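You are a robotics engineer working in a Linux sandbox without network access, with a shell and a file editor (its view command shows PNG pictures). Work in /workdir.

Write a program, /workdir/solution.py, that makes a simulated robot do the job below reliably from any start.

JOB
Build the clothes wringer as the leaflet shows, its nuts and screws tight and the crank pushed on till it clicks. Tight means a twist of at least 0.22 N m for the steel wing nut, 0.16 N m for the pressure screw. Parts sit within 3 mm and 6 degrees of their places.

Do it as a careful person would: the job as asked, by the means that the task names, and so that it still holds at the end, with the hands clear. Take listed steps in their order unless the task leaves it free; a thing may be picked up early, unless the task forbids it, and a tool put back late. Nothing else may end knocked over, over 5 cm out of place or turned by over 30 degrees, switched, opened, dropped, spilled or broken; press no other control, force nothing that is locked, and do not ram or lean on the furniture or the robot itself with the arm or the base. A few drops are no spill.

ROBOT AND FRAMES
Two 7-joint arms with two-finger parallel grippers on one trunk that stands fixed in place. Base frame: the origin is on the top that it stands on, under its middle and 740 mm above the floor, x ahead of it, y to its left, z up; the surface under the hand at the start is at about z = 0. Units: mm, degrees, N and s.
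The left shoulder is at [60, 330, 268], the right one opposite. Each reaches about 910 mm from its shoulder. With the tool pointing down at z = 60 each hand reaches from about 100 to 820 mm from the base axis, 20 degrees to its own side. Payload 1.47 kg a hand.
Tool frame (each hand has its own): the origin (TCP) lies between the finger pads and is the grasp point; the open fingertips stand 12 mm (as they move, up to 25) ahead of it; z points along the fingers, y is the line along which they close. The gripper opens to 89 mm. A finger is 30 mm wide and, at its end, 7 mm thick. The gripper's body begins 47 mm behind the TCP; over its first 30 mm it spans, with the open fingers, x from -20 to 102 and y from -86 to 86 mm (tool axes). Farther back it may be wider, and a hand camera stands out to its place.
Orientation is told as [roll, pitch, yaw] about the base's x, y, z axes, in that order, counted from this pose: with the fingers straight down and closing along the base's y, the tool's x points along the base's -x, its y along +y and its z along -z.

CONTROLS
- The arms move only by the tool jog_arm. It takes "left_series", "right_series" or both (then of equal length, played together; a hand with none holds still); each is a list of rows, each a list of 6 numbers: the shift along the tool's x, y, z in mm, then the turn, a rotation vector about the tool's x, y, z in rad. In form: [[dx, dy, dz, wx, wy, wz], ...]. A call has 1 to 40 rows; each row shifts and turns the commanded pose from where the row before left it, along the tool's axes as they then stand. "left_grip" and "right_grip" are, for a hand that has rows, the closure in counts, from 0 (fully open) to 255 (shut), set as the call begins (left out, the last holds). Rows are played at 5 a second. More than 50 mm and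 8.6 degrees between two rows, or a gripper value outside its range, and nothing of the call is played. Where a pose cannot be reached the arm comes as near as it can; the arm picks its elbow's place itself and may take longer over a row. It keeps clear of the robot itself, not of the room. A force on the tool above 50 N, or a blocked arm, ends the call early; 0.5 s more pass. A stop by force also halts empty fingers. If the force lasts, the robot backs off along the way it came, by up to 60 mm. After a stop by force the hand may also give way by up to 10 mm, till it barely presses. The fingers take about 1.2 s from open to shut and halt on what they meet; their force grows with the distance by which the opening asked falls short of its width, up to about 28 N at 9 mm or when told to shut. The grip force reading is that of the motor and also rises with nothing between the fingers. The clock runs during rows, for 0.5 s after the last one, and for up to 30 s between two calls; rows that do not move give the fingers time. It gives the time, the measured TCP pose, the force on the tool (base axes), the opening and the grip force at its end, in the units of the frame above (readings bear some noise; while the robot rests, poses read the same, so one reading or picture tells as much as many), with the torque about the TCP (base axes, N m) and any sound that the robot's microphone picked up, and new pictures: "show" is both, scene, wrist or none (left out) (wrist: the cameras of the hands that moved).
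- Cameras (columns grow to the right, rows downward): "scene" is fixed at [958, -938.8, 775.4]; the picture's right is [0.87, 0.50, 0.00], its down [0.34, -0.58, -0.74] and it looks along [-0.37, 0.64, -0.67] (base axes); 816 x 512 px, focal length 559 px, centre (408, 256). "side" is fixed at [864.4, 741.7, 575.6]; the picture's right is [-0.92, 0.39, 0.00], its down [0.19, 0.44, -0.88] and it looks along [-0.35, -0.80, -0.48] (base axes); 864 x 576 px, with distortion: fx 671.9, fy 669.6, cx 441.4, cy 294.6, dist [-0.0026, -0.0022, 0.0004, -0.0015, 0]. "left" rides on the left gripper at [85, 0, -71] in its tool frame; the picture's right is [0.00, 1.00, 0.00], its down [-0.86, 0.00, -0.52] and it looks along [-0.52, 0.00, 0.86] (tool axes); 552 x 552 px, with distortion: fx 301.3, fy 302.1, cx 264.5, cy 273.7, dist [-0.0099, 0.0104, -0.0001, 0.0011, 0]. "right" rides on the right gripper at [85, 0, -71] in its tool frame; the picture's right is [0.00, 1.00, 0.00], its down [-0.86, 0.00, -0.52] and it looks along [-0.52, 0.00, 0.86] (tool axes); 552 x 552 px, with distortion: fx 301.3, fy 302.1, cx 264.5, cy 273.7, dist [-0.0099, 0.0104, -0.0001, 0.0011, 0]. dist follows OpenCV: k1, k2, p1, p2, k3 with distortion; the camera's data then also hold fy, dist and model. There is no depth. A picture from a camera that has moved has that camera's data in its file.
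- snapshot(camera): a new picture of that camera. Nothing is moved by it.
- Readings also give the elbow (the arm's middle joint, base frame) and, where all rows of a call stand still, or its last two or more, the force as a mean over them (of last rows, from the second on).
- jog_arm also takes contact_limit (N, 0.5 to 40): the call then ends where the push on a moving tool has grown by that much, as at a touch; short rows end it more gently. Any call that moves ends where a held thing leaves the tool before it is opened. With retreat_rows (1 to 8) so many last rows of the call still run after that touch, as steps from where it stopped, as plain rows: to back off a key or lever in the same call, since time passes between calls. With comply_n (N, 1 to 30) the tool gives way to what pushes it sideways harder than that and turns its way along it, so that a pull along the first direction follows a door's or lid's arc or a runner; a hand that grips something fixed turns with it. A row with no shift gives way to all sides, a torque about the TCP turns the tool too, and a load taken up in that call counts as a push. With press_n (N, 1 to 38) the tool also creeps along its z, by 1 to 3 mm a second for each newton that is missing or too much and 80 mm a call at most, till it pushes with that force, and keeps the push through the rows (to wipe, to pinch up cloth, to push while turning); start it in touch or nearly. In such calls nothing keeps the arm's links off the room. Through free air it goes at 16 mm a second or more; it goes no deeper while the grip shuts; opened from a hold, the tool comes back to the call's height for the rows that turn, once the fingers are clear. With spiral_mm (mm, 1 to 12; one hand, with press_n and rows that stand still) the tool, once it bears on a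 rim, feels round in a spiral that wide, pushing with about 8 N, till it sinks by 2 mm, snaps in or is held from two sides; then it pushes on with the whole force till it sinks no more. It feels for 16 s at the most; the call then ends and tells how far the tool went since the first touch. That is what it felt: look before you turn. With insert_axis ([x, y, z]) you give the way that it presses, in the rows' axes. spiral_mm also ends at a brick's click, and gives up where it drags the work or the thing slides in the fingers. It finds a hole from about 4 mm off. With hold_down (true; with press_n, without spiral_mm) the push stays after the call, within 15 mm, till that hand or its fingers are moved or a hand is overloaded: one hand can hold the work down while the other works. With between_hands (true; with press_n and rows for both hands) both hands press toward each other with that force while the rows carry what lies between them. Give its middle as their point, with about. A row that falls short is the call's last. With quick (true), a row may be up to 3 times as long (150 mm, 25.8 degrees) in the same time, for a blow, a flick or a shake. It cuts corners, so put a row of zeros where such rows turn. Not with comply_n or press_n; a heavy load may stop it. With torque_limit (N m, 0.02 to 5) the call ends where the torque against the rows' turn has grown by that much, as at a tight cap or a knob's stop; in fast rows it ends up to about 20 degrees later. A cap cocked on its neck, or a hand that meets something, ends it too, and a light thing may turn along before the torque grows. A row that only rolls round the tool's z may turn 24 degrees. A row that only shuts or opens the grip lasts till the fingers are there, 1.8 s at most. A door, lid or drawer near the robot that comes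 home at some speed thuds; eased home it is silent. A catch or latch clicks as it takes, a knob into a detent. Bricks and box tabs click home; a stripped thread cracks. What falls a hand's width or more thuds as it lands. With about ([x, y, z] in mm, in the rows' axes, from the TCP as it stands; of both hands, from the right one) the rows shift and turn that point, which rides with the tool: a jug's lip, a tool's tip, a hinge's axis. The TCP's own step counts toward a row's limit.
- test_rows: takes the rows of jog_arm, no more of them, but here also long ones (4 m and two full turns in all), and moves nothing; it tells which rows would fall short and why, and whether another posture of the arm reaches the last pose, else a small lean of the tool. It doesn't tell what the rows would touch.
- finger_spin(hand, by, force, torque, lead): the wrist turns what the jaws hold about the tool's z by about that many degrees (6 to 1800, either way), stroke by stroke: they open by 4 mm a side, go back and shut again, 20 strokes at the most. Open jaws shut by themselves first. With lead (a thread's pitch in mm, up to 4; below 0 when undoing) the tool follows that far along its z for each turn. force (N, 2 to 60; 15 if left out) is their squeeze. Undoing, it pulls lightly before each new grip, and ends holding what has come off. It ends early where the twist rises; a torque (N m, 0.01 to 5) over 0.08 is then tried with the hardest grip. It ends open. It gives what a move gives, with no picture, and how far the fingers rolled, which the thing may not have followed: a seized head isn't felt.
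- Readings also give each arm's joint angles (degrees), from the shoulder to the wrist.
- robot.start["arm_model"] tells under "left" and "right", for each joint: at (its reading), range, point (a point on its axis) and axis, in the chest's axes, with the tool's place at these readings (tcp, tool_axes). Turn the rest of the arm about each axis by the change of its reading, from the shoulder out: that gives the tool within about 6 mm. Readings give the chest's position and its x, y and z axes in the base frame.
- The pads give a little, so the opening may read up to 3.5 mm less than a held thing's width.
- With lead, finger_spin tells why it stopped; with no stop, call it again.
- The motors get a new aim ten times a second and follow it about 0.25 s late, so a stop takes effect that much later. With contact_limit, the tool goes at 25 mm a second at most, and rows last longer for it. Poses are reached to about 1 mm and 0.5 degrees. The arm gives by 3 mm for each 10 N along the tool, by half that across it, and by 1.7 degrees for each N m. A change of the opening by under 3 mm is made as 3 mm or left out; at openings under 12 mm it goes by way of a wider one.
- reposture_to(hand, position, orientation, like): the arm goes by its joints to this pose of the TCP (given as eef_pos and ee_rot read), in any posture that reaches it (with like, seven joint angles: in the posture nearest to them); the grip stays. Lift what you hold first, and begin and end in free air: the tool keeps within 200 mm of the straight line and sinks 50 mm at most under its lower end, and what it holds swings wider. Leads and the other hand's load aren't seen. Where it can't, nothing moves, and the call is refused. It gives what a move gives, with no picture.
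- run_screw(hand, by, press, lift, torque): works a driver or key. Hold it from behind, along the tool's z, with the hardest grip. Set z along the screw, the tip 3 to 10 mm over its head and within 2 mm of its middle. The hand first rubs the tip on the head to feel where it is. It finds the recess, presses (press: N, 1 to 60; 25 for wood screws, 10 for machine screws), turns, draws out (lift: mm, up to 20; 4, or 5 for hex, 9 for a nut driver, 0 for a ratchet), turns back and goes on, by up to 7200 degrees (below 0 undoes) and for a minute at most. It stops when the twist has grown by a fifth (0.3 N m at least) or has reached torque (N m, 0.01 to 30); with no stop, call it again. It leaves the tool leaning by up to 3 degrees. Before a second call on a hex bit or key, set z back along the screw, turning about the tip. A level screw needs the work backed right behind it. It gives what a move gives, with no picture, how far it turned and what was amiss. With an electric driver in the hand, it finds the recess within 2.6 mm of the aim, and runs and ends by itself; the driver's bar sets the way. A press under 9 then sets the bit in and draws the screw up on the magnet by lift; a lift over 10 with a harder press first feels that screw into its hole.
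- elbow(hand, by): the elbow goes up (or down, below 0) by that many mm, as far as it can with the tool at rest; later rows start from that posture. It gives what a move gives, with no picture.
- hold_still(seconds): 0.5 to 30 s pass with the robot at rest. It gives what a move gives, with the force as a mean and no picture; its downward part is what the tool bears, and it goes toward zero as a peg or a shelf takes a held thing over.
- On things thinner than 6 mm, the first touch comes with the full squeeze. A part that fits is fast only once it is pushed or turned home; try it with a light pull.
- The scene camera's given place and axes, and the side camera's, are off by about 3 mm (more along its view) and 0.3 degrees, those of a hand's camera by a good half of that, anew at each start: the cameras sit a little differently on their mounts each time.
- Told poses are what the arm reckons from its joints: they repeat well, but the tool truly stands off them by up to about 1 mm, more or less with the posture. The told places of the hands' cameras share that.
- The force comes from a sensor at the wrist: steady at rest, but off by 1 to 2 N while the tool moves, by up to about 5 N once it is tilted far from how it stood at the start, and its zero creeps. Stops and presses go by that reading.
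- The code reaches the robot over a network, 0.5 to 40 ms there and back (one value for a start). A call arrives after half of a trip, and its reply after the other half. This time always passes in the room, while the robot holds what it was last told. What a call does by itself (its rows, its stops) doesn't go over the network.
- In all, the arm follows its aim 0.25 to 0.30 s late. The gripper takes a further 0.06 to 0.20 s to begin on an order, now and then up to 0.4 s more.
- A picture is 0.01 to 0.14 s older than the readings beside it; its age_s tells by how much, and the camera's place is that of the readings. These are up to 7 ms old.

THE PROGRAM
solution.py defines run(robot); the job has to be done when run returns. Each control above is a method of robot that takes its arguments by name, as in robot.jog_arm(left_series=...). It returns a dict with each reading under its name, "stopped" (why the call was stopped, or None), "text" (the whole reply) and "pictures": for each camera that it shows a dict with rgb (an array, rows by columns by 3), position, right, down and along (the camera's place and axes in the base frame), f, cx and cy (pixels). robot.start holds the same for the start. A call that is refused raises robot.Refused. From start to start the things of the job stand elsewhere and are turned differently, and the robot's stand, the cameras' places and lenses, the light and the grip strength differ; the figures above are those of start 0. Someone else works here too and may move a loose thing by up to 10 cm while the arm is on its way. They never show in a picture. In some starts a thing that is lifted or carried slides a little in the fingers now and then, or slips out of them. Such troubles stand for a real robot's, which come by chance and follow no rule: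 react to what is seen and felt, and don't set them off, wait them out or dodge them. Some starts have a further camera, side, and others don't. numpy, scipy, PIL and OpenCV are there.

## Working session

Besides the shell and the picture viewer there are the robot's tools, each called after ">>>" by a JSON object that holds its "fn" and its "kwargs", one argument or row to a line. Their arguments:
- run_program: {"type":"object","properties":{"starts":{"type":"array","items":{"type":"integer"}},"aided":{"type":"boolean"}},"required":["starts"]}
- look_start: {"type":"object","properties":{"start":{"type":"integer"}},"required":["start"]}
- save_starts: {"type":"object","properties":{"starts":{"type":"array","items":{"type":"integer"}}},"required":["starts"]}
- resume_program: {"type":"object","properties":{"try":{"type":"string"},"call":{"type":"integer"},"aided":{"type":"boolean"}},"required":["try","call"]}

Start 0 reads:
t: 0.0
left_eef_pos: [463.3, 12.5, 335.5]
left_ee_rot: [0.0, 0.1, 0.1]
left_ft_force: [0.0, -0.2, 0.1]
left_wrist_torque: [0.02, 0.0, 0.0]
left_grip_width: 88.8
left_grip_force: 0.0
left_joint angles: [24.5, 7.2, 14.9, 90.9, -1.8, 82.2, -140.4]
left_elbow: [134.0, 281.9, 552.0]
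right_eef_pos: [403.1, -498.2, 339.5]
right_ee_rot: [0.0, 0.0, 0.0]
right_ft_force: [0.0, 0.1, -0.1]
right_wrist_torque: [-0.01, 0.0, -0.01]
right_grip_width: 88.8
right_grip_force: 0.1
right_joint angles: [-67.6, -23.3, 33.3, 117.2, 12.6, 82.8, 141.9]
right_elbow: [57.9, -249.0, 555.1]
chest position: [-0.2, 0.0, 267.9]
chest axes: [[1.0, 0.0, 0.0], [0.0, 1.0, 0.0], [0.0, 0.0, 1.0]]
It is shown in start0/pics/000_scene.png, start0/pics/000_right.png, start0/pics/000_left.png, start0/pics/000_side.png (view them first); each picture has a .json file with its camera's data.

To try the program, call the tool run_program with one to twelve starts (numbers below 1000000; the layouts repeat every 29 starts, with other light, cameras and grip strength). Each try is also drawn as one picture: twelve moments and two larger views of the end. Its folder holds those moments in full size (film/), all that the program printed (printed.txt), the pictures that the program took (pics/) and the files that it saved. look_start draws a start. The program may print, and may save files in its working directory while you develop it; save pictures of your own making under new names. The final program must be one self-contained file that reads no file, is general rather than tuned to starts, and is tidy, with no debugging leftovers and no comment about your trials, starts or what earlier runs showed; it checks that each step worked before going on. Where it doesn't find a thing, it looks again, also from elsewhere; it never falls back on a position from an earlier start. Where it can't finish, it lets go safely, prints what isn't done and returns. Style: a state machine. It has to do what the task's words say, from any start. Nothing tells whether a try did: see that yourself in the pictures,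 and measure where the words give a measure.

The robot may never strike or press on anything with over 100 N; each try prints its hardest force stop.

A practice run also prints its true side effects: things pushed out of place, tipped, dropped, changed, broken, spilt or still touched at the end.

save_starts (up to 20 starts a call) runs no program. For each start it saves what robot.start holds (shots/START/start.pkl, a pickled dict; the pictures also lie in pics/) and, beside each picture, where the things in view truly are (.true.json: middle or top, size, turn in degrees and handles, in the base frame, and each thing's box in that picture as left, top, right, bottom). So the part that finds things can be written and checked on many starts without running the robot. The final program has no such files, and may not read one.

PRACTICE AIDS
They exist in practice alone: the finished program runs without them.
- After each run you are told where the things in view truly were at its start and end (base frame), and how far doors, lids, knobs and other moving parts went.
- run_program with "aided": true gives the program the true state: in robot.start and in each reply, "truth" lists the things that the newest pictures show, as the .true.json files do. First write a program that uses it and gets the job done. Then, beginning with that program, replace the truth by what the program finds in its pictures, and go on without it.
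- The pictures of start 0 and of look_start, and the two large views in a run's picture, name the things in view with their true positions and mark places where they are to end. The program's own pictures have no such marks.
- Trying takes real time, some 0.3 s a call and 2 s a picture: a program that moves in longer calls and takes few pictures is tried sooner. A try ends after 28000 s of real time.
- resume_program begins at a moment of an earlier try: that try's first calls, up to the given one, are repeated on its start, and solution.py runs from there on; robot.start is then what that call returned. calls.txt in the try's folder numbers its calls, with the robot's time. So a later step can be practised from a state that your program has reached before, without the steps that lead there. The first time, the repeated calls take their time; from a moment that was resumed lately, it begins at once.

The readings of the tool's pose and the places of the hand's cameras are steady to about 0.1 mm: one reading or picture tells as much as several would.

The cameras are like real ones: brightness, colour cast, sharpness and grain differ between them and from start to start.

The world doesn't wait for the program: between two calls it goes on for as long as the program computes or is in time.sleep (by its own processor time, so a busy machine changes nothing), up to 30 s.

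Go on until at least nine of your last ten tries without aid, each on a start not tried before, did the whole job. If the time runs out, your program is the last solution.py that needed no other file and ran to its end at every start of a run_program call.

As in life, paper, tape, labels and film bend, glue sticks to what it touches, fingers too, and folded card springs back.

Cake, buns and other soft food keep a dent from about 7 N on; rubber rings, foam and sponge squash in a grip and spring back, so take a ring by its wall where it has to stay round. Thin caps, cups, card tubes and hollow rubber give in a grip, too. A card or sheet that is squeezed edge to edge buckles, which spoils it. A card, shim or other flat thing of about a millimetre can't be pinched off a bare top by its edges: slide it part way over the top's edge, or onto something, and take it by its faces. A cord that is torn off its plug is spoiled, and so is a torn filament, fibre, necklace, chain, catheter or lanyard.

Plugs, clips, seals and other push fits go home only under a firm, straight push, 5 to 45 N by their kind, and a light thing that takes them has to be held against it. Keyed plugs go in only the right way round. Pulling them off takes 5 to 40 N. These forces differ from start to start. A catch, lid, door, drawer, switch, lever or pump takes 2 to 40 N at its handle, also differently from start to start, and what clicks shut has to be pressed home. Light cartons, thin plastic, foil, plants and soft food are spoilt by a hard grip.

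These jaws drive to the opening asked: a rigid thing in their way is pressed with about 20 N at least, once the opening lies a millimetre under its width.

```bash
cd /workdir; ls -laR . | head -50; nproc; free -g; python3 -c "import cv2, numpy, scipy; print(cv2.__version__, numpy.__version__, scipy.__version__)"; python3 --version
```

```text
.:
total 16
drwxr-xr-x  4 agent agent 4096 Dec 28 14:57 .
drwxr-xr-x 22 root  root  4096 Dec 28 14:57 ..
drwxr-xr-x  2 agent agent 4096 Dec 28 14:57 pics
drwxr-xr-x  3 agent agent 4096 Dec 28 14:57 start0

./pics:
total 8
drwxr-xr-x 2 agent agent 4096 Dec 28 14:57 .
drwxr-xr-x 4 agent agent 4096 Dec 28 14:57 ..

./start0:
total 12
drwxr-xr-x 3 agent agent 4096 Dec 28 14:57 .
drwxr-xr-x 4 agent agent 4096 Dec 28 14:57 ..
drwxr-xr-x 2 agent agent 4096 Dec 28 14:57 pics

./start0/pics:
total 2612
drwxr-xr-x 2 agent agent   4096 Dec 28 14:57 .
drwxr-xr-x 3 agent agent   4096 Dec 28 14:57 ..
-rw-r--r-- 1 agent agent    270 Jan  1  1970 000_left.json
-rw-r--r-- 1 agent agent 516019 Jan  1  1970 000_left.png
-rw-r--r-- 1 agent agent    273 Jan  1  1970 000_right.json
-rw-r--r-- 1 agent agent 512619 Jan  1  1970 000_right.png
-rw-r--r-- 1 agent agent    194 Jan  1  1970 000_scene.json
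-rw-r--r-- 1 agent agent 811820 Jan  1  1970 000_scene.png
-rw-r--r-- 1 agent agent    275 Jan  1  1970 000_side.json
-rw-r--r-- 1 agent agent 802211 Jan  1  1970 000_side.png
2
               total        used        free      shared  buff/cache   available
Mem:               3           0           3           0           0           3
Swap:              0           0           0
4.12.0 2.3.5 1.16.1
Python 3.13.15
```

View /workdir/start0/pics/000_scene.png

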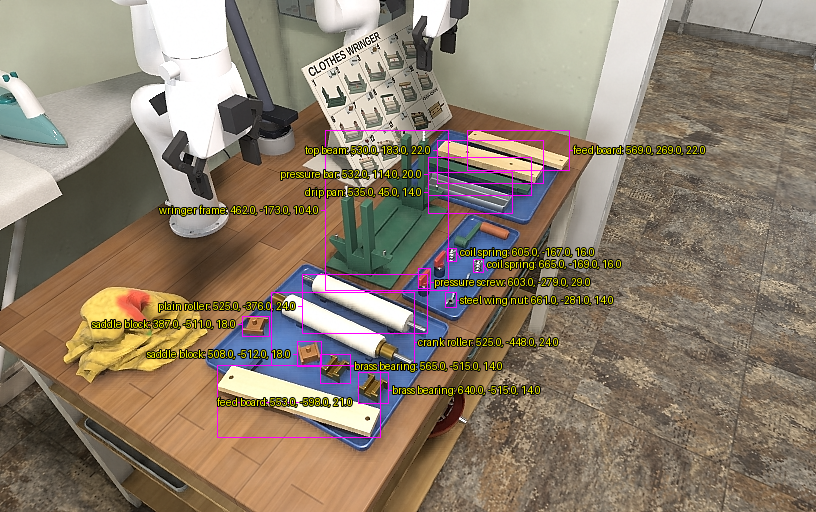

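View /workdir/start0/pics/000_right.png

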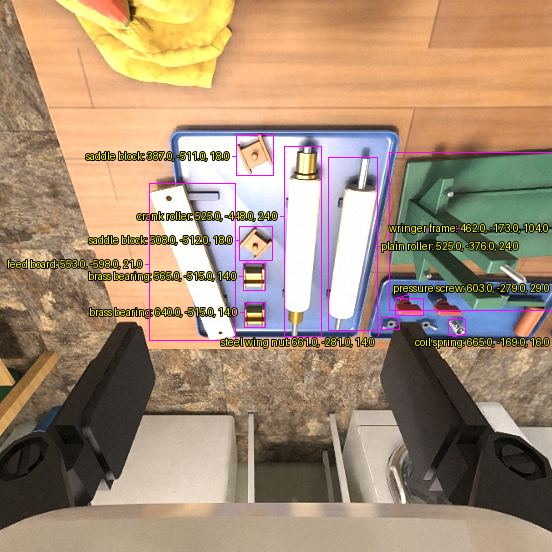

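View /workdir/start0/pics/000_left.png

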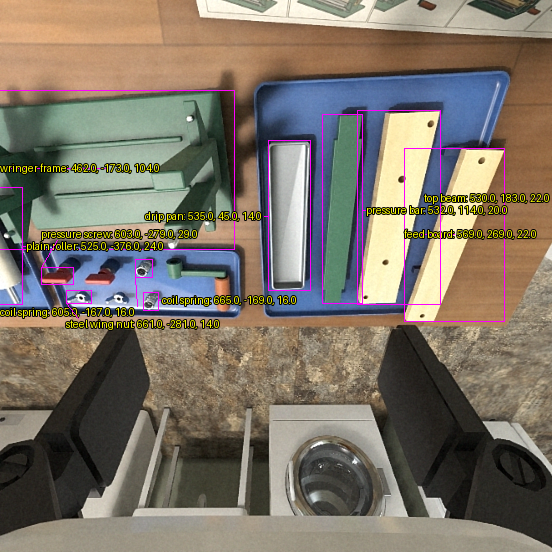

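View /workdir/start0/pics/000_side.png

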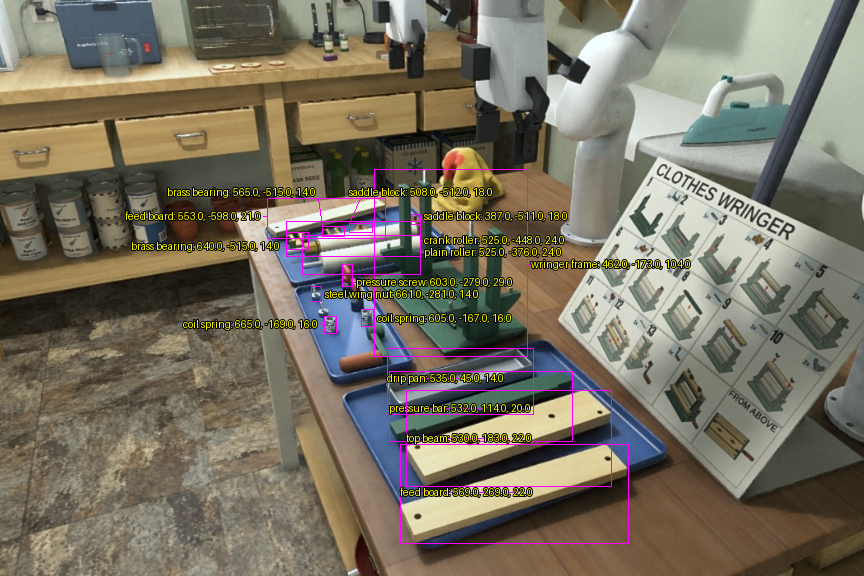

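>>> {"fn": "save_starts", "kwargs": {
  "starts": [0,1,2,3,4,5,6,7,8,9]
}}

```text
shots/0: start.pkl, pics/000_scene.true.json, pics/000_right.true.json, pics/000_left.true.json, pics/000_side.true.json
shots/1: start.pkl, pics/000_scene.true.json, pics/000_right.true.json, pics/000_left.true.json, pics/000_side.true.json
shots/2: start.pkl, pics/000_scene.true.json, pics/000_right.true.json, pics/000_left.true.json, pics/000_side.true.json
shots/3: start.pkl, pics/000_scene.true.json, pics/000_right.true.json, pics/000_left.true.json, pics/000_side.true.json
shots/4: start.pkl, pics/000_scene.true.json, pics/000_right.true.json, pics/000_left.true.json, pics/000_side.true.json
shots/5: start.pkl, pics/000_scene.true.json, pics/000_right.true.json, pics/000_left.true.json, pics/000_side.true.json
shots/6: start.pkl, pics/000_scene.true.json, pics/000_right.true.json, pics/000_left.true.json, pics/000_side.true.json
shots/7: start.pkl, pics/000_scene.true.json, pics/000_right.true.json, pics/000_left.true.json, pics/000_side.true.json
shots/8: start.pkl, pics/000_scene.true.json, pics/000_right.true.json, pics/000_left.true.json, pics/000_side.true.json
shots/9: start.pkl, pics/000_scene.true.json, pics/000_right.true.json, pics/000_left.true.json, pics/000_side.true.json
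```

```bash
cd /workdir; cat start0/pics/*.json; ls -R shots | head -40
```

```text
{"position": [378.8, 12.3, 406.8], "right": [-0.0022, 1.0, 0.0009], "down": [0.8569, 0.0015, 0.5154], "along": [0.5154, 0.0019, -0.8569], "f": 301.3, "cx": 264.5, "cy": 273.7, "fy": 302.1, "dist": [-0.0099, 0.0104, -0.0001, 0.0011, 0], "model": "radial", "age_s": 0.026}{"position": [317.7, -497.9, 410.8], "right": [-0.0002, 1.0, 0.0013], "down": [0.8561, -0.0005, 0.5168], "along": [0.5168, 0.0012, -0.8561], "f": 301.3, "cx": 264.5, "cy": 273.7, "fy": 302.1, "dist": [-0.0099, 0.0104, -0.0001, 0.0011, 0], "model": "radial", "age_s": 0.027}{"position": [958.0, -938.8, 775.4], "right": [0.866, 0.5001, 0.0], "down": [0.3373, -0.5841, -0.7382], "along": [-0.3692, 0.6393, -0.6745], "f": 558.7, "cx": 408.0, "cy": 256.0, "age_s": 0.052}{"position": [864.4, 741.7, 575.6], "right": [-0.9189, 0.3944, 0.0], "down": [0.1905, 0.4437, -0.8757], "along": [-0.3454, -0.8047, -0.4829], "f": 671.9, "cx": 441.4, "cy": 294.6, "fy": 669.6, "dist": [-0.0026, -0.0022, 0.0004, -0.0015, 0], "model": "radial", "age_s": 0.078}shots:
0
1
2
3
4
5
6
7
8
9

shots/0:
pics
start.pkl

shots/0/pics:
000_left.json
000_left.png
000_left.true.json
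000_right.json
000_right.png
000_right.true.json
000_scene.json
000_scene.png
000_scene.true.json
000_side.json
000_side.png
000_side.true.json

shots/1:
pics
start.pkl

shots/1/pics:
000_left.json
000_left.png
000_left.true.json
000_right.json
000_right.png
```

```bash
cd /workdir; cat shots/0/pics/000_scene.true.json; echo; cat shots/0/pics/000_left.true.json; echo; python3 -c "
import pickle
d=pickle.load(open('shots/0/start.pkl','rb'))
for k,v in d.items():
    if k=='pictures':
        for c,p in v.items(): print(c,{a:(b if a!='rgb' else b.shape) for a,b in p.items()})
    else: print(k,v)
"
```

```text
{"time_s": 0.0, "things": [{"name": "wringer frame", "centre": [462.0, -173.0, 104.0], "size": [280.0, 150.0, 208.0], "yaw": 94.0, "tilt": 0, "foot_top_z": [0.0, 208.0], "box": [325, 130, 448, 290]}, {"name": "drip pan", "centre": [535.0, 45.0, 14.0], "size": [208.0, 50.0, 20.0], "yaw": -178.0, "tilt": 0, "foot_top_z": [4.0, 24.0], "box": [428, 172, 512, 213]}, {"name": "plain roller", "centre": [525.0, -376.0, 24.0], "size": [40.0, 40.0, 272.0], "yaw": 90.0, "tilt": 90, "foot_top_z": [3.0, 45.0], "box": [302, 274, 427, 333]}, {"name": "crank roller", "centre": [525.0, -448.0, 24.0], "size": [40.0, 40.0, 299.0], "yaw": 90.0, "tilt": 90, "foot_top_z": [3.0, 45.0], "box": [271, 292, 414, 365]}, {"name": "brass bearing", "centre": [640.0, -515.0, 14.0], "size": [33.0, 38.0, 20.0], "yaw": 90.0, "tilt": 0, "foot_top_z": [4.0, 24.0], "box": [358, 372, 388, 403]}, {"name": "saddle block", "centre": [508.0, -512.0, 18.0], "size": [33.0, 38.0, 28.0], "yaw": -130.0, "tilt": 0, "foot_top_z": [4.0, 32.0], "box": [297, 341, 321, 366]}, {"name": "coil spring", "centre": [605.0, -167.0, 16.0], "size": [18.0, 18.0, 24.0], "yaw": 88.0, "tilt": 0, "foot_top_z": [4.0, 28.0], "box": [447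, 248, 456, 261]}, {"name": "feed board", "centre": [553.0, -598.0, 21.0], "size": [260.0, 44.0, 12.0], "yaw": 12.0, "tilt": 2, "foot_top_z": [13.0, 29.0], "box": [217, 365, 380, 437]}, {"name": "brass bearing", "centre": [565.0, -515.0, 14.0], "size": [33.0, 38.0, 20.0], "yaw": 90.0, "tilt": 0, "foot_top_z": [4.0, 24.0], "box": [320, 354, 350, 383]}, {"name": "saddle block", "centre": [387.0, -511.0, 18.0], "size": [33.0, 38.0, 28.0], "yaw": 114.0, "tilt": 0, "foot_top_z": [4.0, 32.0], "box": [242, 316, 269, 336]}, {"name": "coil spring", "centre": [665.0, -169.0, 16.0], "size": [18.0, 18.0, 24.0], "yaw": 88.0, "tilt": 0, "foot_top_z": [4.0, 28.0], "box": [473, 259, 483, 272]}, {"name": "feed board", "centre": [569.0, 269.0, 22.0], "size": [260.0, 44.0, 12.0], "yaw": 178.0, "tilt": 0, "foot_top_z": [16.0, 28.0], "box": [467, 130, 569, 170]}, {"name": "pressure bar", "centre": [532.0, 114.0, 20.0], "size": [260.0, 32.0, 12.0], "yaw": -178.0, "tilt": 0, "foot_top_z": [14.0, 26.0], "box": [428, 157, 531, 195]}, {"name": "top beam", "centre": [530.0, 183.0, 22.0], "size": [260.0, 54.0, 16.0], "yaw": -178.0, "tilt": 0, "foot_top_z": [14.0, 30.0], "box": [437, 140, 543, 183]}, {"name": "steel wing nut", "centre": [661.0, -281.0, 14.0], "size": [36.0, 16.0, 20.0], "yaw": 88.0, "tilt": 0, "foot_top_z": [4.0, 24.0], "box": [445, 292, 456, 307]}, {"name": "pressure screw", "centre": [603.0, -279.0, 29.0], "size": [36.0, 16.0, 51.0], "yaw": 88.0, "tilt": 0, "foot_top_z": [4.0, 55.0], "box": [418, 268, 430, 288]}]}
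{"time_s": 0.0, "things": [{"name": "wringer frame", "centre": [462.0, -173.0, 104.0], "size": [280.0, 150.0, 208.0], "yaw": 94.0, "tilt": 0, "foot_top_z": [0.0, 208.0], "box": [-23, 90, 234, 249]}, {"name": "drip pan", "centre": [535.0, 45.0, 14.0], "size": [208.0, 50.0, 20.0], "yaw": -178.0, "tilt": 0, "foot_top_z": [4.0, 24.0], "box": [268, 140, 310, 290]}, {"name": "plain roller", "centre": [525.0, -376.0, 24.0], "size": [40.0, 40.0, 272.0], "yaw": 90.0, "tilt": 90, "foot_top_z": [3.0, 45.0], "box": [-22, 187, 22, 304]}, {"name": "crank roller", "centre": [525.0, -448.0, 24.0], "size": [40.0, 40.0, 299.0], "yaw": 90.0, "tilt": 90, "foot_top_z": [3.0, 45.0]}, {"name": "brass bearing", "centre": [640.0, -515.0, 14.0], "size": [33.0, 38.0, 20.0], "yaw": 90.0, "tilt": 0, "foot_top_z": [4.0, 24.0]}, {"name": "saddle block", "centre": [508.0, -512.0, 18.0], "size": [33.0, 38.0, 28.0], "yaw": -130.0, "tilt": 0, "foot_top_z": [4.0, 32.0]}, {"name": "coil spring", "centre": [605.0, -167.0, 16.0], "size": [18.0, 18.0, 24.0], "yaw": 88.0, "tilt": 0, "foot_top_z": [4.0, 28.0], "box": [135, 259, 152, 277]}, {"name": "feed board", "centre": [553.0, -598.0, 21.0], "size": [260.0, 44.0, 12.0], "yaw": 12.0, "tilt": 2, "foot_top_z": [13.0, 29.0]}, {"name": "brass bearing", "centre": [565.0, -515.0, 14.0], "size": [33.0, 38.0, 20.0], "yaw": 90.0, "tilt": 0, "foot_top_z": [4.0, 24.0]}, {"name": "saddle block", "centre": [387.0, -511.0, 18.0], "size": [33.0, 38.0, 28.0], "yaw": 114.0, "tilt": 0, "foot_top_z": [4.0, 32.0]}, {"name": "coil spring", "centre": [665.0, -169.0, 16.0], "size": [18.0, 18.0, 24.0], "yaw": 88.0, "tilt": 0, "foot_top_z": [4.0, 28.0], "box": [143, 292, 158, 310]}, {"name": "feed board", "centre": [569.0, 269.0, 22.0], "size": [260.0, 44.0, 12.0], "yaw": 178.0, "tilt":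 0, "foot_top_z": [16.0, 28.0], "box": [404, 148, 504, 321]}, {"name": "pressure bar", "centre": [532.0, 114.0, 20.0], "size": [260.0, 32.0, 12.0], "yaw": -178.0, "tilt": 0, "foot_top_z": [14.0, 26.0], "box": [322, 114, 362, 303]}, {"name": "top beam", "centre": [530.0, 183.0, 22.0], "size": [260.0, 54.0, 16.0], "yaw": -178.0, "tilt": 0, "foot_top_z": [14.0, 30.0], "box": [357, 110, 440, 304]}, {"name": "steel wing nut", "centre": [661.0, -281.0, 14.0], "size": [36.0, 16.0, 20.0], "yaw": 88.0, "tilt": 0, "foot_top_z": [4.0, 24.0], "box": [66, 290, 91, 303]}, {"name": "pressure screw", "centre": [603.0, -279.0, 29.0], "size": [36.0, 16.0, 51.0], "yaw": 88.0, "tilt": 0, "foot_top_z": [4.0, 55.0], "box": [41, 267, 73, 284]}]}
stopped None
text t: 0.0
left_eef_pos: [463.3, 12.5, 335.5]
left_ee_rot: [0.0, 0.1, 0.1]
left_ft_force: [0.0, -0.2, 0.1]
left_wrist_torque: [0.02, 0.0, 0.0]
left_grip_width: 88.8
left_grip_force: 0.0
left_joint angles: [24.5, 7.2, 14.9, 90.9, -1.8, 82.2, -140.4]
left_elbow: [134.0, 281.9, 552.0]
right_eef_pos: [403.1, -498.2, 339.5]
right_ee_rot: [0.0, 0.0, 0.0]
right_ft_force: [0.0, 0.1, -0.1]
right_wrist_torque: [-0.01, 0.0, -0.01]
right_grip_width: 88.8
right_grip_force: 0.1
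right_joint angles: [-67.6, -23.3, 33.3, 117.2, 12.6, 82.8, 141.9]
right_elbow: [57.9, -249.0, 555.1]
chest position: [-0.2, 0.0, 267.9]
chest axes: [[1.0, 0.0, 0.0], [0.0, 1.0, 0.0], [0.0, 0.0, 1.0]]
t 0.0
left_eef_pos [463.3, 12.5, 335.5]
left_ee_rot [0.0, 0.1, 0.1]
left_ft_force [0.0, -0.2, 0.1]
left_wrist_torque [0.02, 0.0, 0.0]
left_grip_width 88.8
left_grip_force 0.0
left_joint angles [24.5, 7.2, 14.9, 90.9, -1.8, 82.2, -140.4]
left_elbow [134.0, 281.9, 552.0]
right_eef_pos [403.1, -498.2, 339.5]
right_ee_rot [0.0, 0.0, 0.0]
right_ft_force [0.0, 0.1, -0.1]
right_wrist_torque [-0.01, 0.0, -0.01]
right_grip_width 88.8
right_grip_force 0.1
right_joint angles [-67.6, -23.3, 33.3, 117.2, 12.6, 82.8, 141.9]
right_elbow [57.9, -249.0, 555.1]
chest position [-0.2, 0.0, 267.9]
chest axes [[1.0, 0.0, 0.0], [0.0, 1.0, 0.0], [0.0, 0.0, 1.0]]
scene {'position': array([ 958. , -938.8,  775.4]), 'right': array([0.866 , 0.5001, 0.    ]), 'down': array([ 0.3373, -0.5841, -0.7382]), 'along': array([-0.3692,  0.6393, -0.6745]), 'f': 558.7, 'cx': 408.0, 'cy': 256.0, 'age_s': 0.052, 'rgb': (512, 816, 3)}
right {'position': array([ 317.7, -497.9,  410.8]), 'right': array([-2.0e-04,  1.0e+00,  1.3e-03]), 'down': array([ 8.561e-01, -5.000e-04,  5.168e-01]), 'along': array([ 0.5168,  0.0012, -0.8561]), 'f': 301.3, 'cx': 264.5, 'cy': 273.7, 'fy': 302.1, 'dist': array([-0.0099,  0.0104, -0.0001,  0.0011,  0.    ]), 'model': 'radial', 'age_s': 0.027, 'rgb': (552, 552, 3)}
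left {'position': array([378.8,  12.3, 406.8]), 'right': array([-2.2e-03,  1.0e+00,  9.0e-04]), 'down': array([0.8569, 0.0015, 0.5154]), 'along': array([ 0.5154,  0.0019, -0.8569]), 'f': 301.3, 'cx': 264.5, 'cy': 273.7, 'fy': 302.1, 'dist': array([-0.0099,  0.0104, -0.0001,  0.0011,  0.    ]), 'model': 'radial', 'age_s': 0.026, 'rgb': (552, 552, 3)}
side {'position': array([864.4, 741.7, 575.6]), 'right': array([-0.9189,  0.3944,  0.    ]), 'down': array([ 0.1905,  0.4437, -0.8757]), 'along': array([-0.3454, -0.8047, -0.4829]), 'f': 671.9, 'cx': 441.4, 'cy': 294.6, 'fy': 669.6, 'dist': array([-0.0026, -0.0022,  0.0004, -0.0015,  0.    ]), 'model': 'radial', 'age_s': 0.078, 'rgb': (576, 864, 3)}
arm_model {'left': {'at': [24.51, 7.2, 14.88, 90.87, -1.76, 82.24, -140.39], 'range': [[-175.0, 175.0], [-116.0, 118.0], [-175.0, 175.0], [-3.0, 181.0], [-175.0, 175.0], [-95.0, 178.0], [-175.0, 175.0]], 'point': [[60.0, 330.0, 0.0], [60.0, 330.0, 0.0], [93.4, 314.8, 290.7], [133.6, 281.6, 284.4], [405.1, 60.9, 314.5], [405.1, 60.9, 314.5], [463.5, 12.5, 217.4]], 'axis': [[0.0, 0.0, -1.0], [0.4149, 0.9099, 0.0], [-0.114, 0.052, -0.9921], [0.6327, 0.7737, -0.0322], [-0.7641, 0.6305, 0.1362], [0.6363, 0.7715, -0.0017], [0.0019, 0.0006, 1.0]], 'slides': [False, False, False, False, False, False, False], 'tcp': [463.2, 12.4, 67.6], 'tool_axes': [[-1.0, -0.0017, 0.0019], [-0.0017, 1.0, -0.0006], [-0.0019, -0.0006, -1.0]]}, 'right': {'at': [-67.63, -23.28, 33.34, 117.17, 12.64, 82.77, 141.9], 'range': [[-175.0, 175.0], [-116.0, 118.0], [-175.0, 175.0], [-3.0, 181.0], [-175.0, 175.0], [-95.0, 178.0], [-175.0, 175.0]], 'point': [[60.0, -330.0, 0.0], [60.0, -330.0, 0.0], [15.9, -222.9, 269.2], [58.0, -249.2, 286.5], [343.3, -451.4, 318.5], [343.3, -451.4, 318.5], [403.1, -498.3, 221.5]], 'axis':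 [[0.0, 0.0, 1.0], [0.9248, 0.3806, 0.0], [-0.1504, 0.3654, 0.9186], [0.5804, 0.7848, -0.2172], [0.7807, -0.6122, -0.1257], [0.6171, 0.7869, -0.0001], [0.0, -0.0001, -1.0]], 'slides': [False, False, False, False, False, False, False], 'tcp': [403.1, -498.3, 71.7], 'tool_axes': [[-1.0, 0.0, 0.0], [0.0, 1.0, -0.0001], [0.0, -0.0001, -1.0]]}}
```

```bash
cd /workdir; python3 -c "
from PIL import Image
import glob
ims=[Image.open(f'shots/{i}/pics/000_scene.png') for i in range(1,7)]
W,H=ims[0].size
m=Image.new('RGB',(W*2,H*3))
for i,im in enumerate(ims): m.paste(im,((i%2)*W,(i//2)*H))
m.save('pics/m.png')
im=Image.open('shots/0/pics/000_side.png').crop((550,150,864,500)).resize((314*4,350*4),Image.LANCZOS); im.save('pics/leaf.png')
"; ls shots/*/pics/*side.png
```

```text
shots/0/pics/000_side.png
shots/1/pics/000_side.png
shots/2/pics/000_side.png
shots/3/pics/000_side.png
shots/4/pics/000_side.png
shots/5/pics/000_side.png
shots/6/pics/000_side.png
shots/7/pics/000_side.png
shots/8/pics/000_side.png
shots/9/pics/000_side.png
```

View /workdir/pics/m.png

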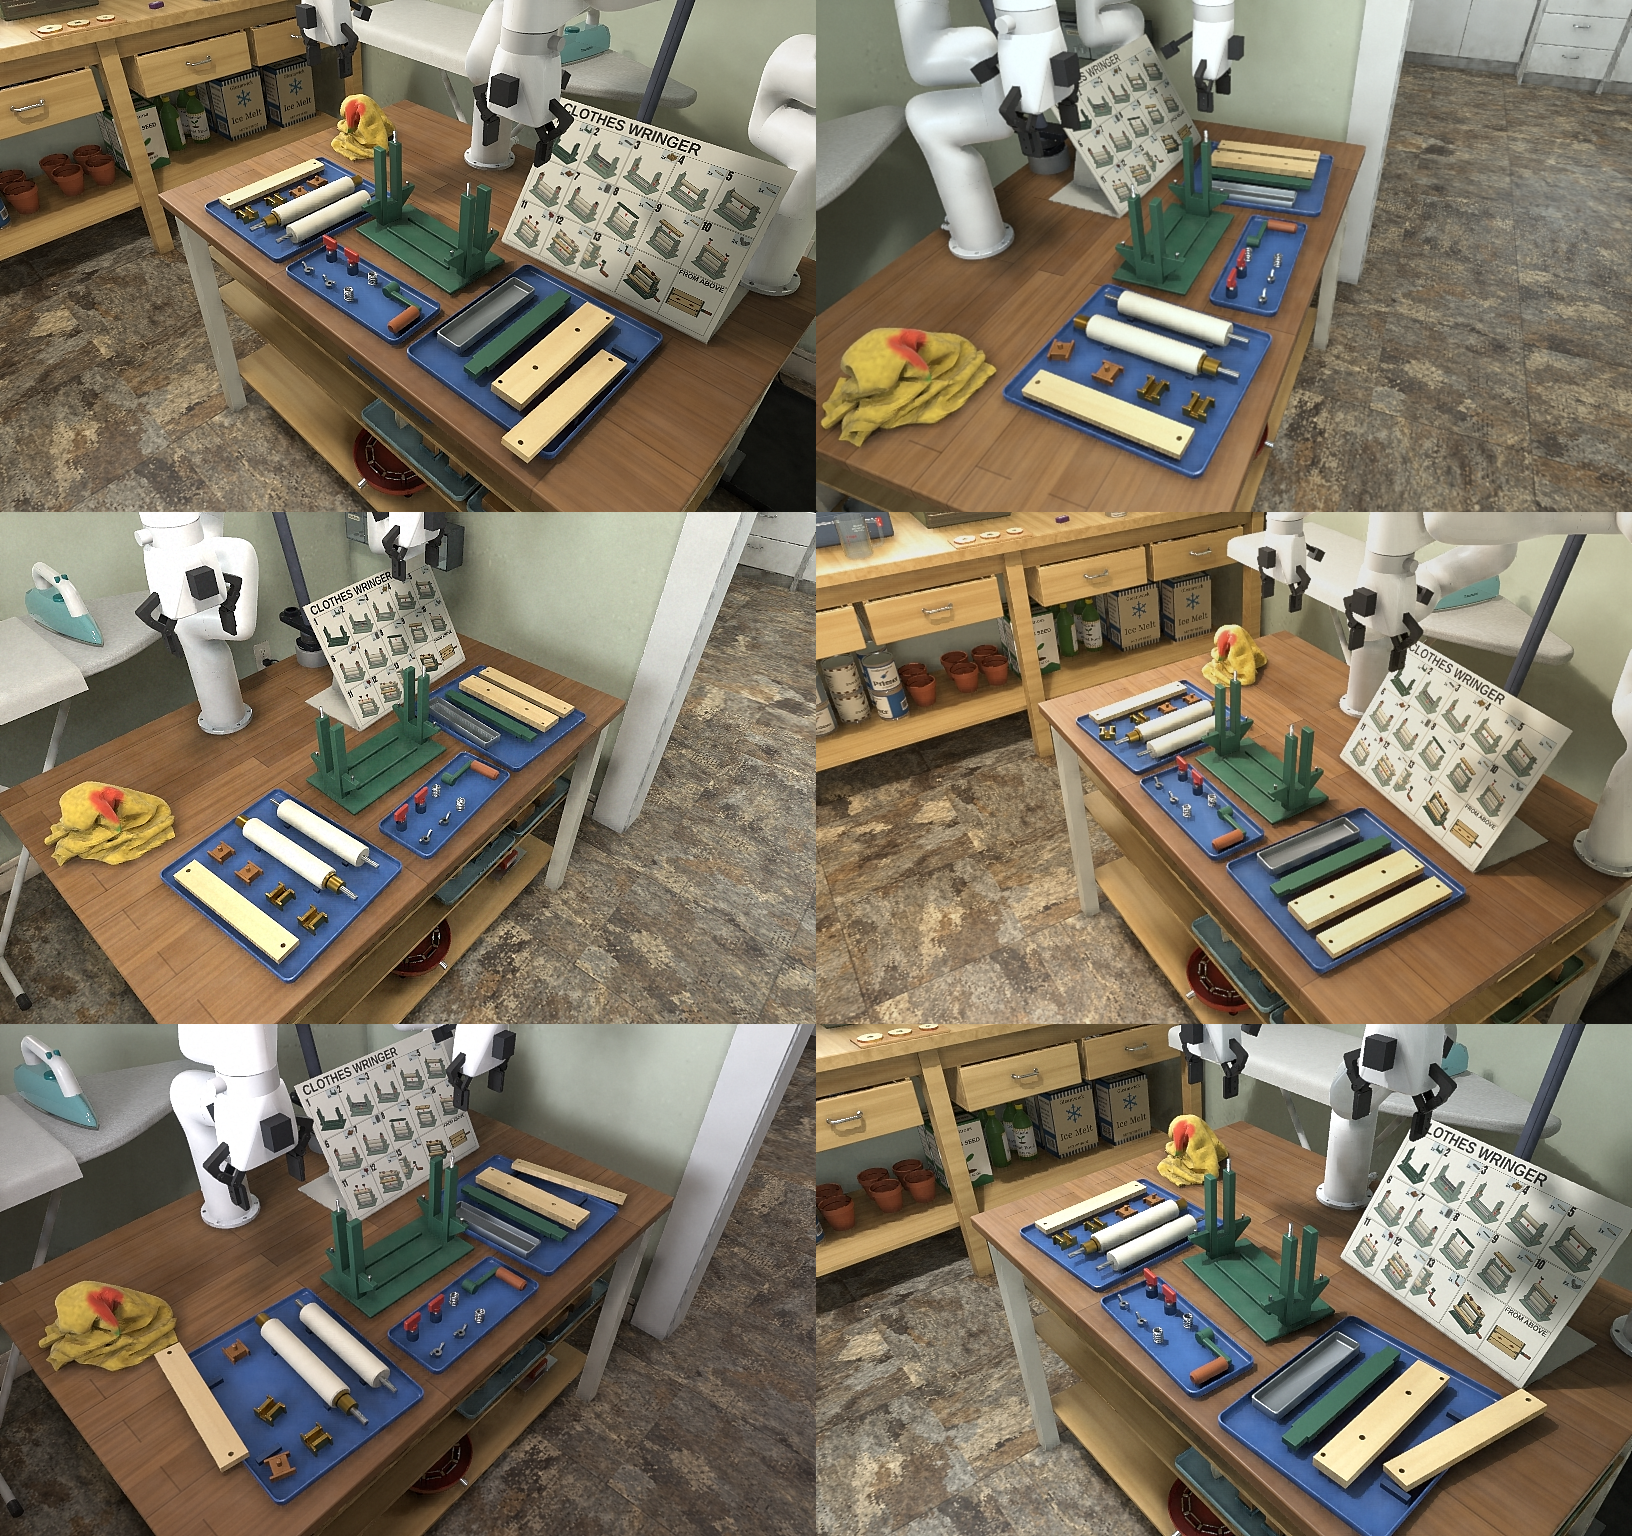

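View /workdir/pics/leaf.png

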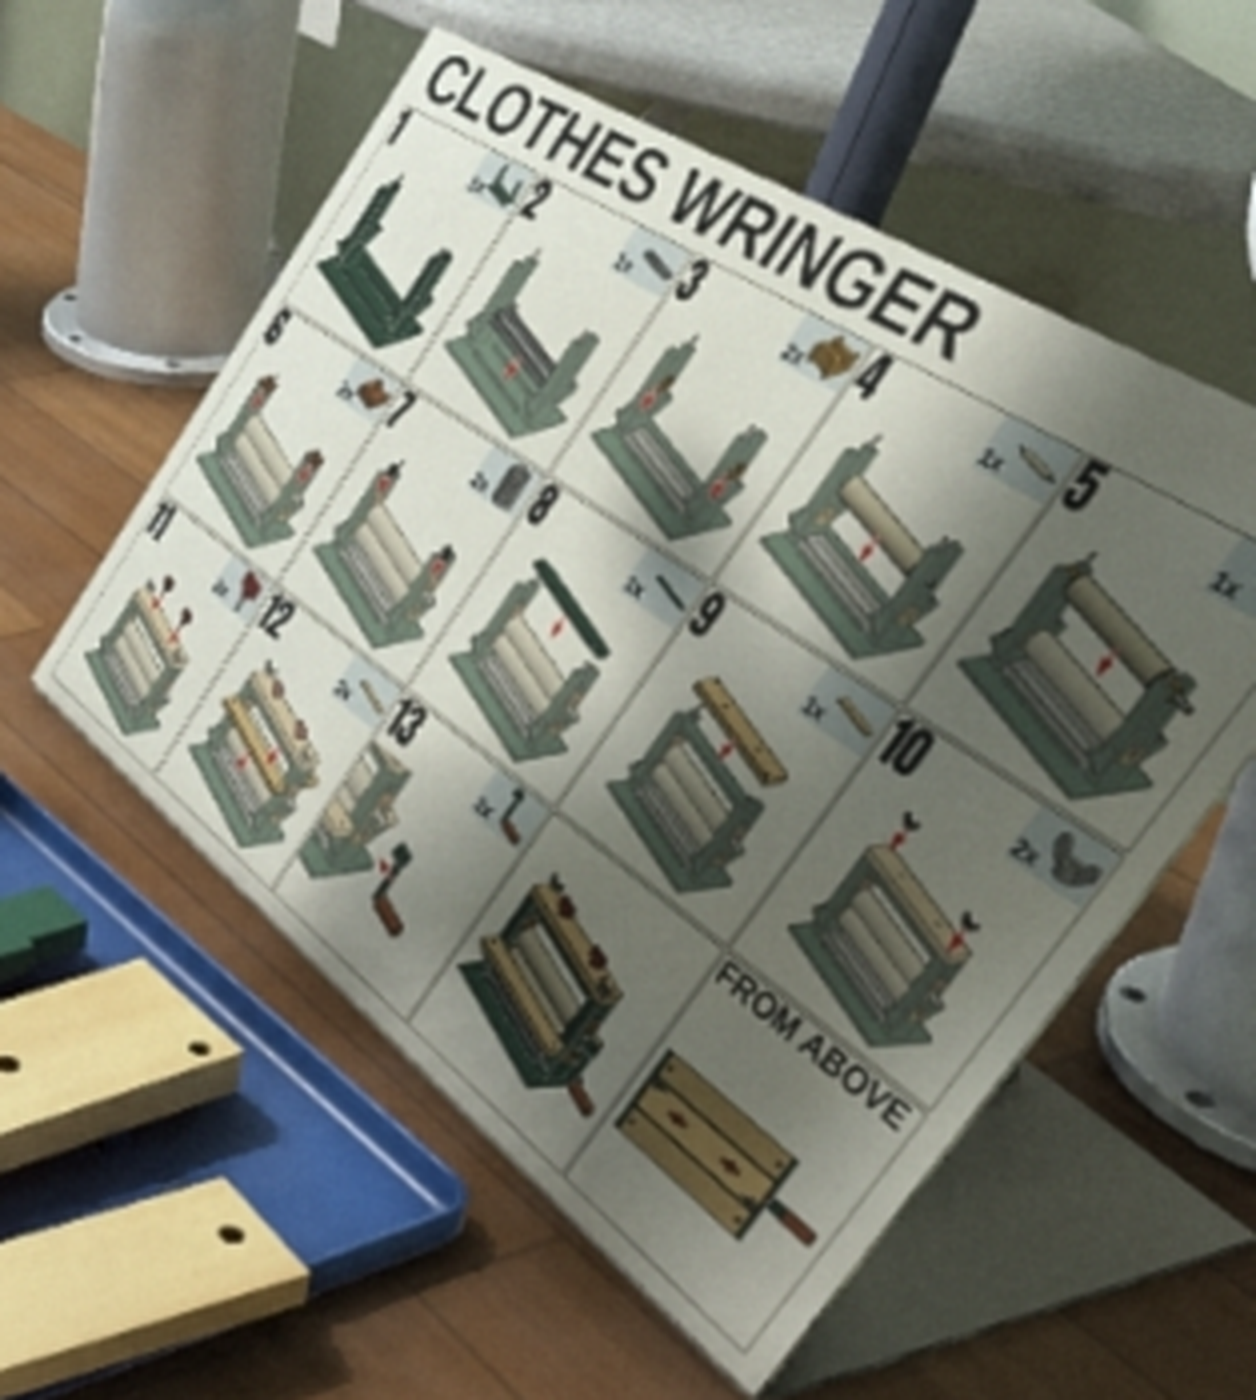

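>>> {"fn": "save_starts", "kwargs": {
  "starts": [10,11,12,13,14,15,16,17,18,19,20,21,22,23,24,25,26,27,28,29]
}}

```text
shots/10: start.pkl, pics/000_scene.true.json, pics/000_right.true.json, pics/000_left.true.json, pics/000_side.true.json
shots/11: start.pkl, pics/000_scene.true.json, pics/000_right.true.json, pics/000_left.true.json, pics/000_side.true.json
shots/12: start.pkl, pics/000_scene.true.json, pics/000_right.true.json, pics/000_left.true.json, pics/000_side.true.json
shots/13: start.pkl, pics/000_scene.true.json, pics/000_right.true.json, pics/000_left.true.json, pics/000_side.true.json
shots/14: start.pkl, pics/000_scene.true.json, pics/000_right.true.json, pics/000_left.true.json, pics/000_side.true.json
shots/15: start.pkl, pics/000_scene.true.json, pics/000_right.true.json, pics/000_left.true.json, pics/000_side.true.json
shots/16: start.pkl, pics/000_scene.true.json, pics/000_right.true.json, pics/000_left.true.json, pics/000_side.true.json
shots/17: start.pkl, pics/000_scene.true.json, pics/000_right.true.json, pics/000_left.true.json, pics/000_side.true.json
shots/18: start.pkl, pics/000_scene.true.json, pics/000_right.true.json, pics/000_left.true.json, pics/000_side.true.json
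shots/19: start.pkl, pics/000_scene.true.json, pics/000_right.true.json, pics/000_left.true.json, pics/000_side.true.json
shots/20: start.pkl, pics/000_scene.true.json, pics/000_right.true.json, pics/000_left.true.json, pics/000_side.true.json
shots/21: start.pkl, pics/000_scene.true.json, pics/000_right.true.json, pics/000_left.true.json, pics/000_side.true.json
shots/22: start.pkl, pics/000_scene.true.json, pics/000_right.true.json, pics/000_left.true.json, pics/000_side.true.json
shots/23: start.pkl, pics/000_scene.true.json, pics/000_right.true.json, pics/000_left.true.json, pics/000_side.true.json
shots/24: start.pkl, pics/000_scene.true.json, pics/000_right.true.json, pics/000_left.true.json, pics/000_side.true.json
shots/25: start.pkl, pics/000_scene.true.json, pics/000_right.true.json, pics/000_left.true.json, pics/000_side.true.json
shots/26: start.pkl, pics/000_scene.true.json, pics/000_right.true.json, pics/000_left.true.json, pics/000_side.true.json
shots/27: start.pkl, pics/000_scene.true.json, pics/000_right.true.json, pics/000_left.true.json, pics/000_side.true.json
shots/28: start.pkl, pics/000_scene.true.json, pics/000_right.true.json, pics/000_left.true.json, pics/000_side.true.json
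shots/29: start.pkl, pics/000_scene.true.json, pics/000_right.true.json, pics/000_left.true.json, pics/000_side.true.json
```

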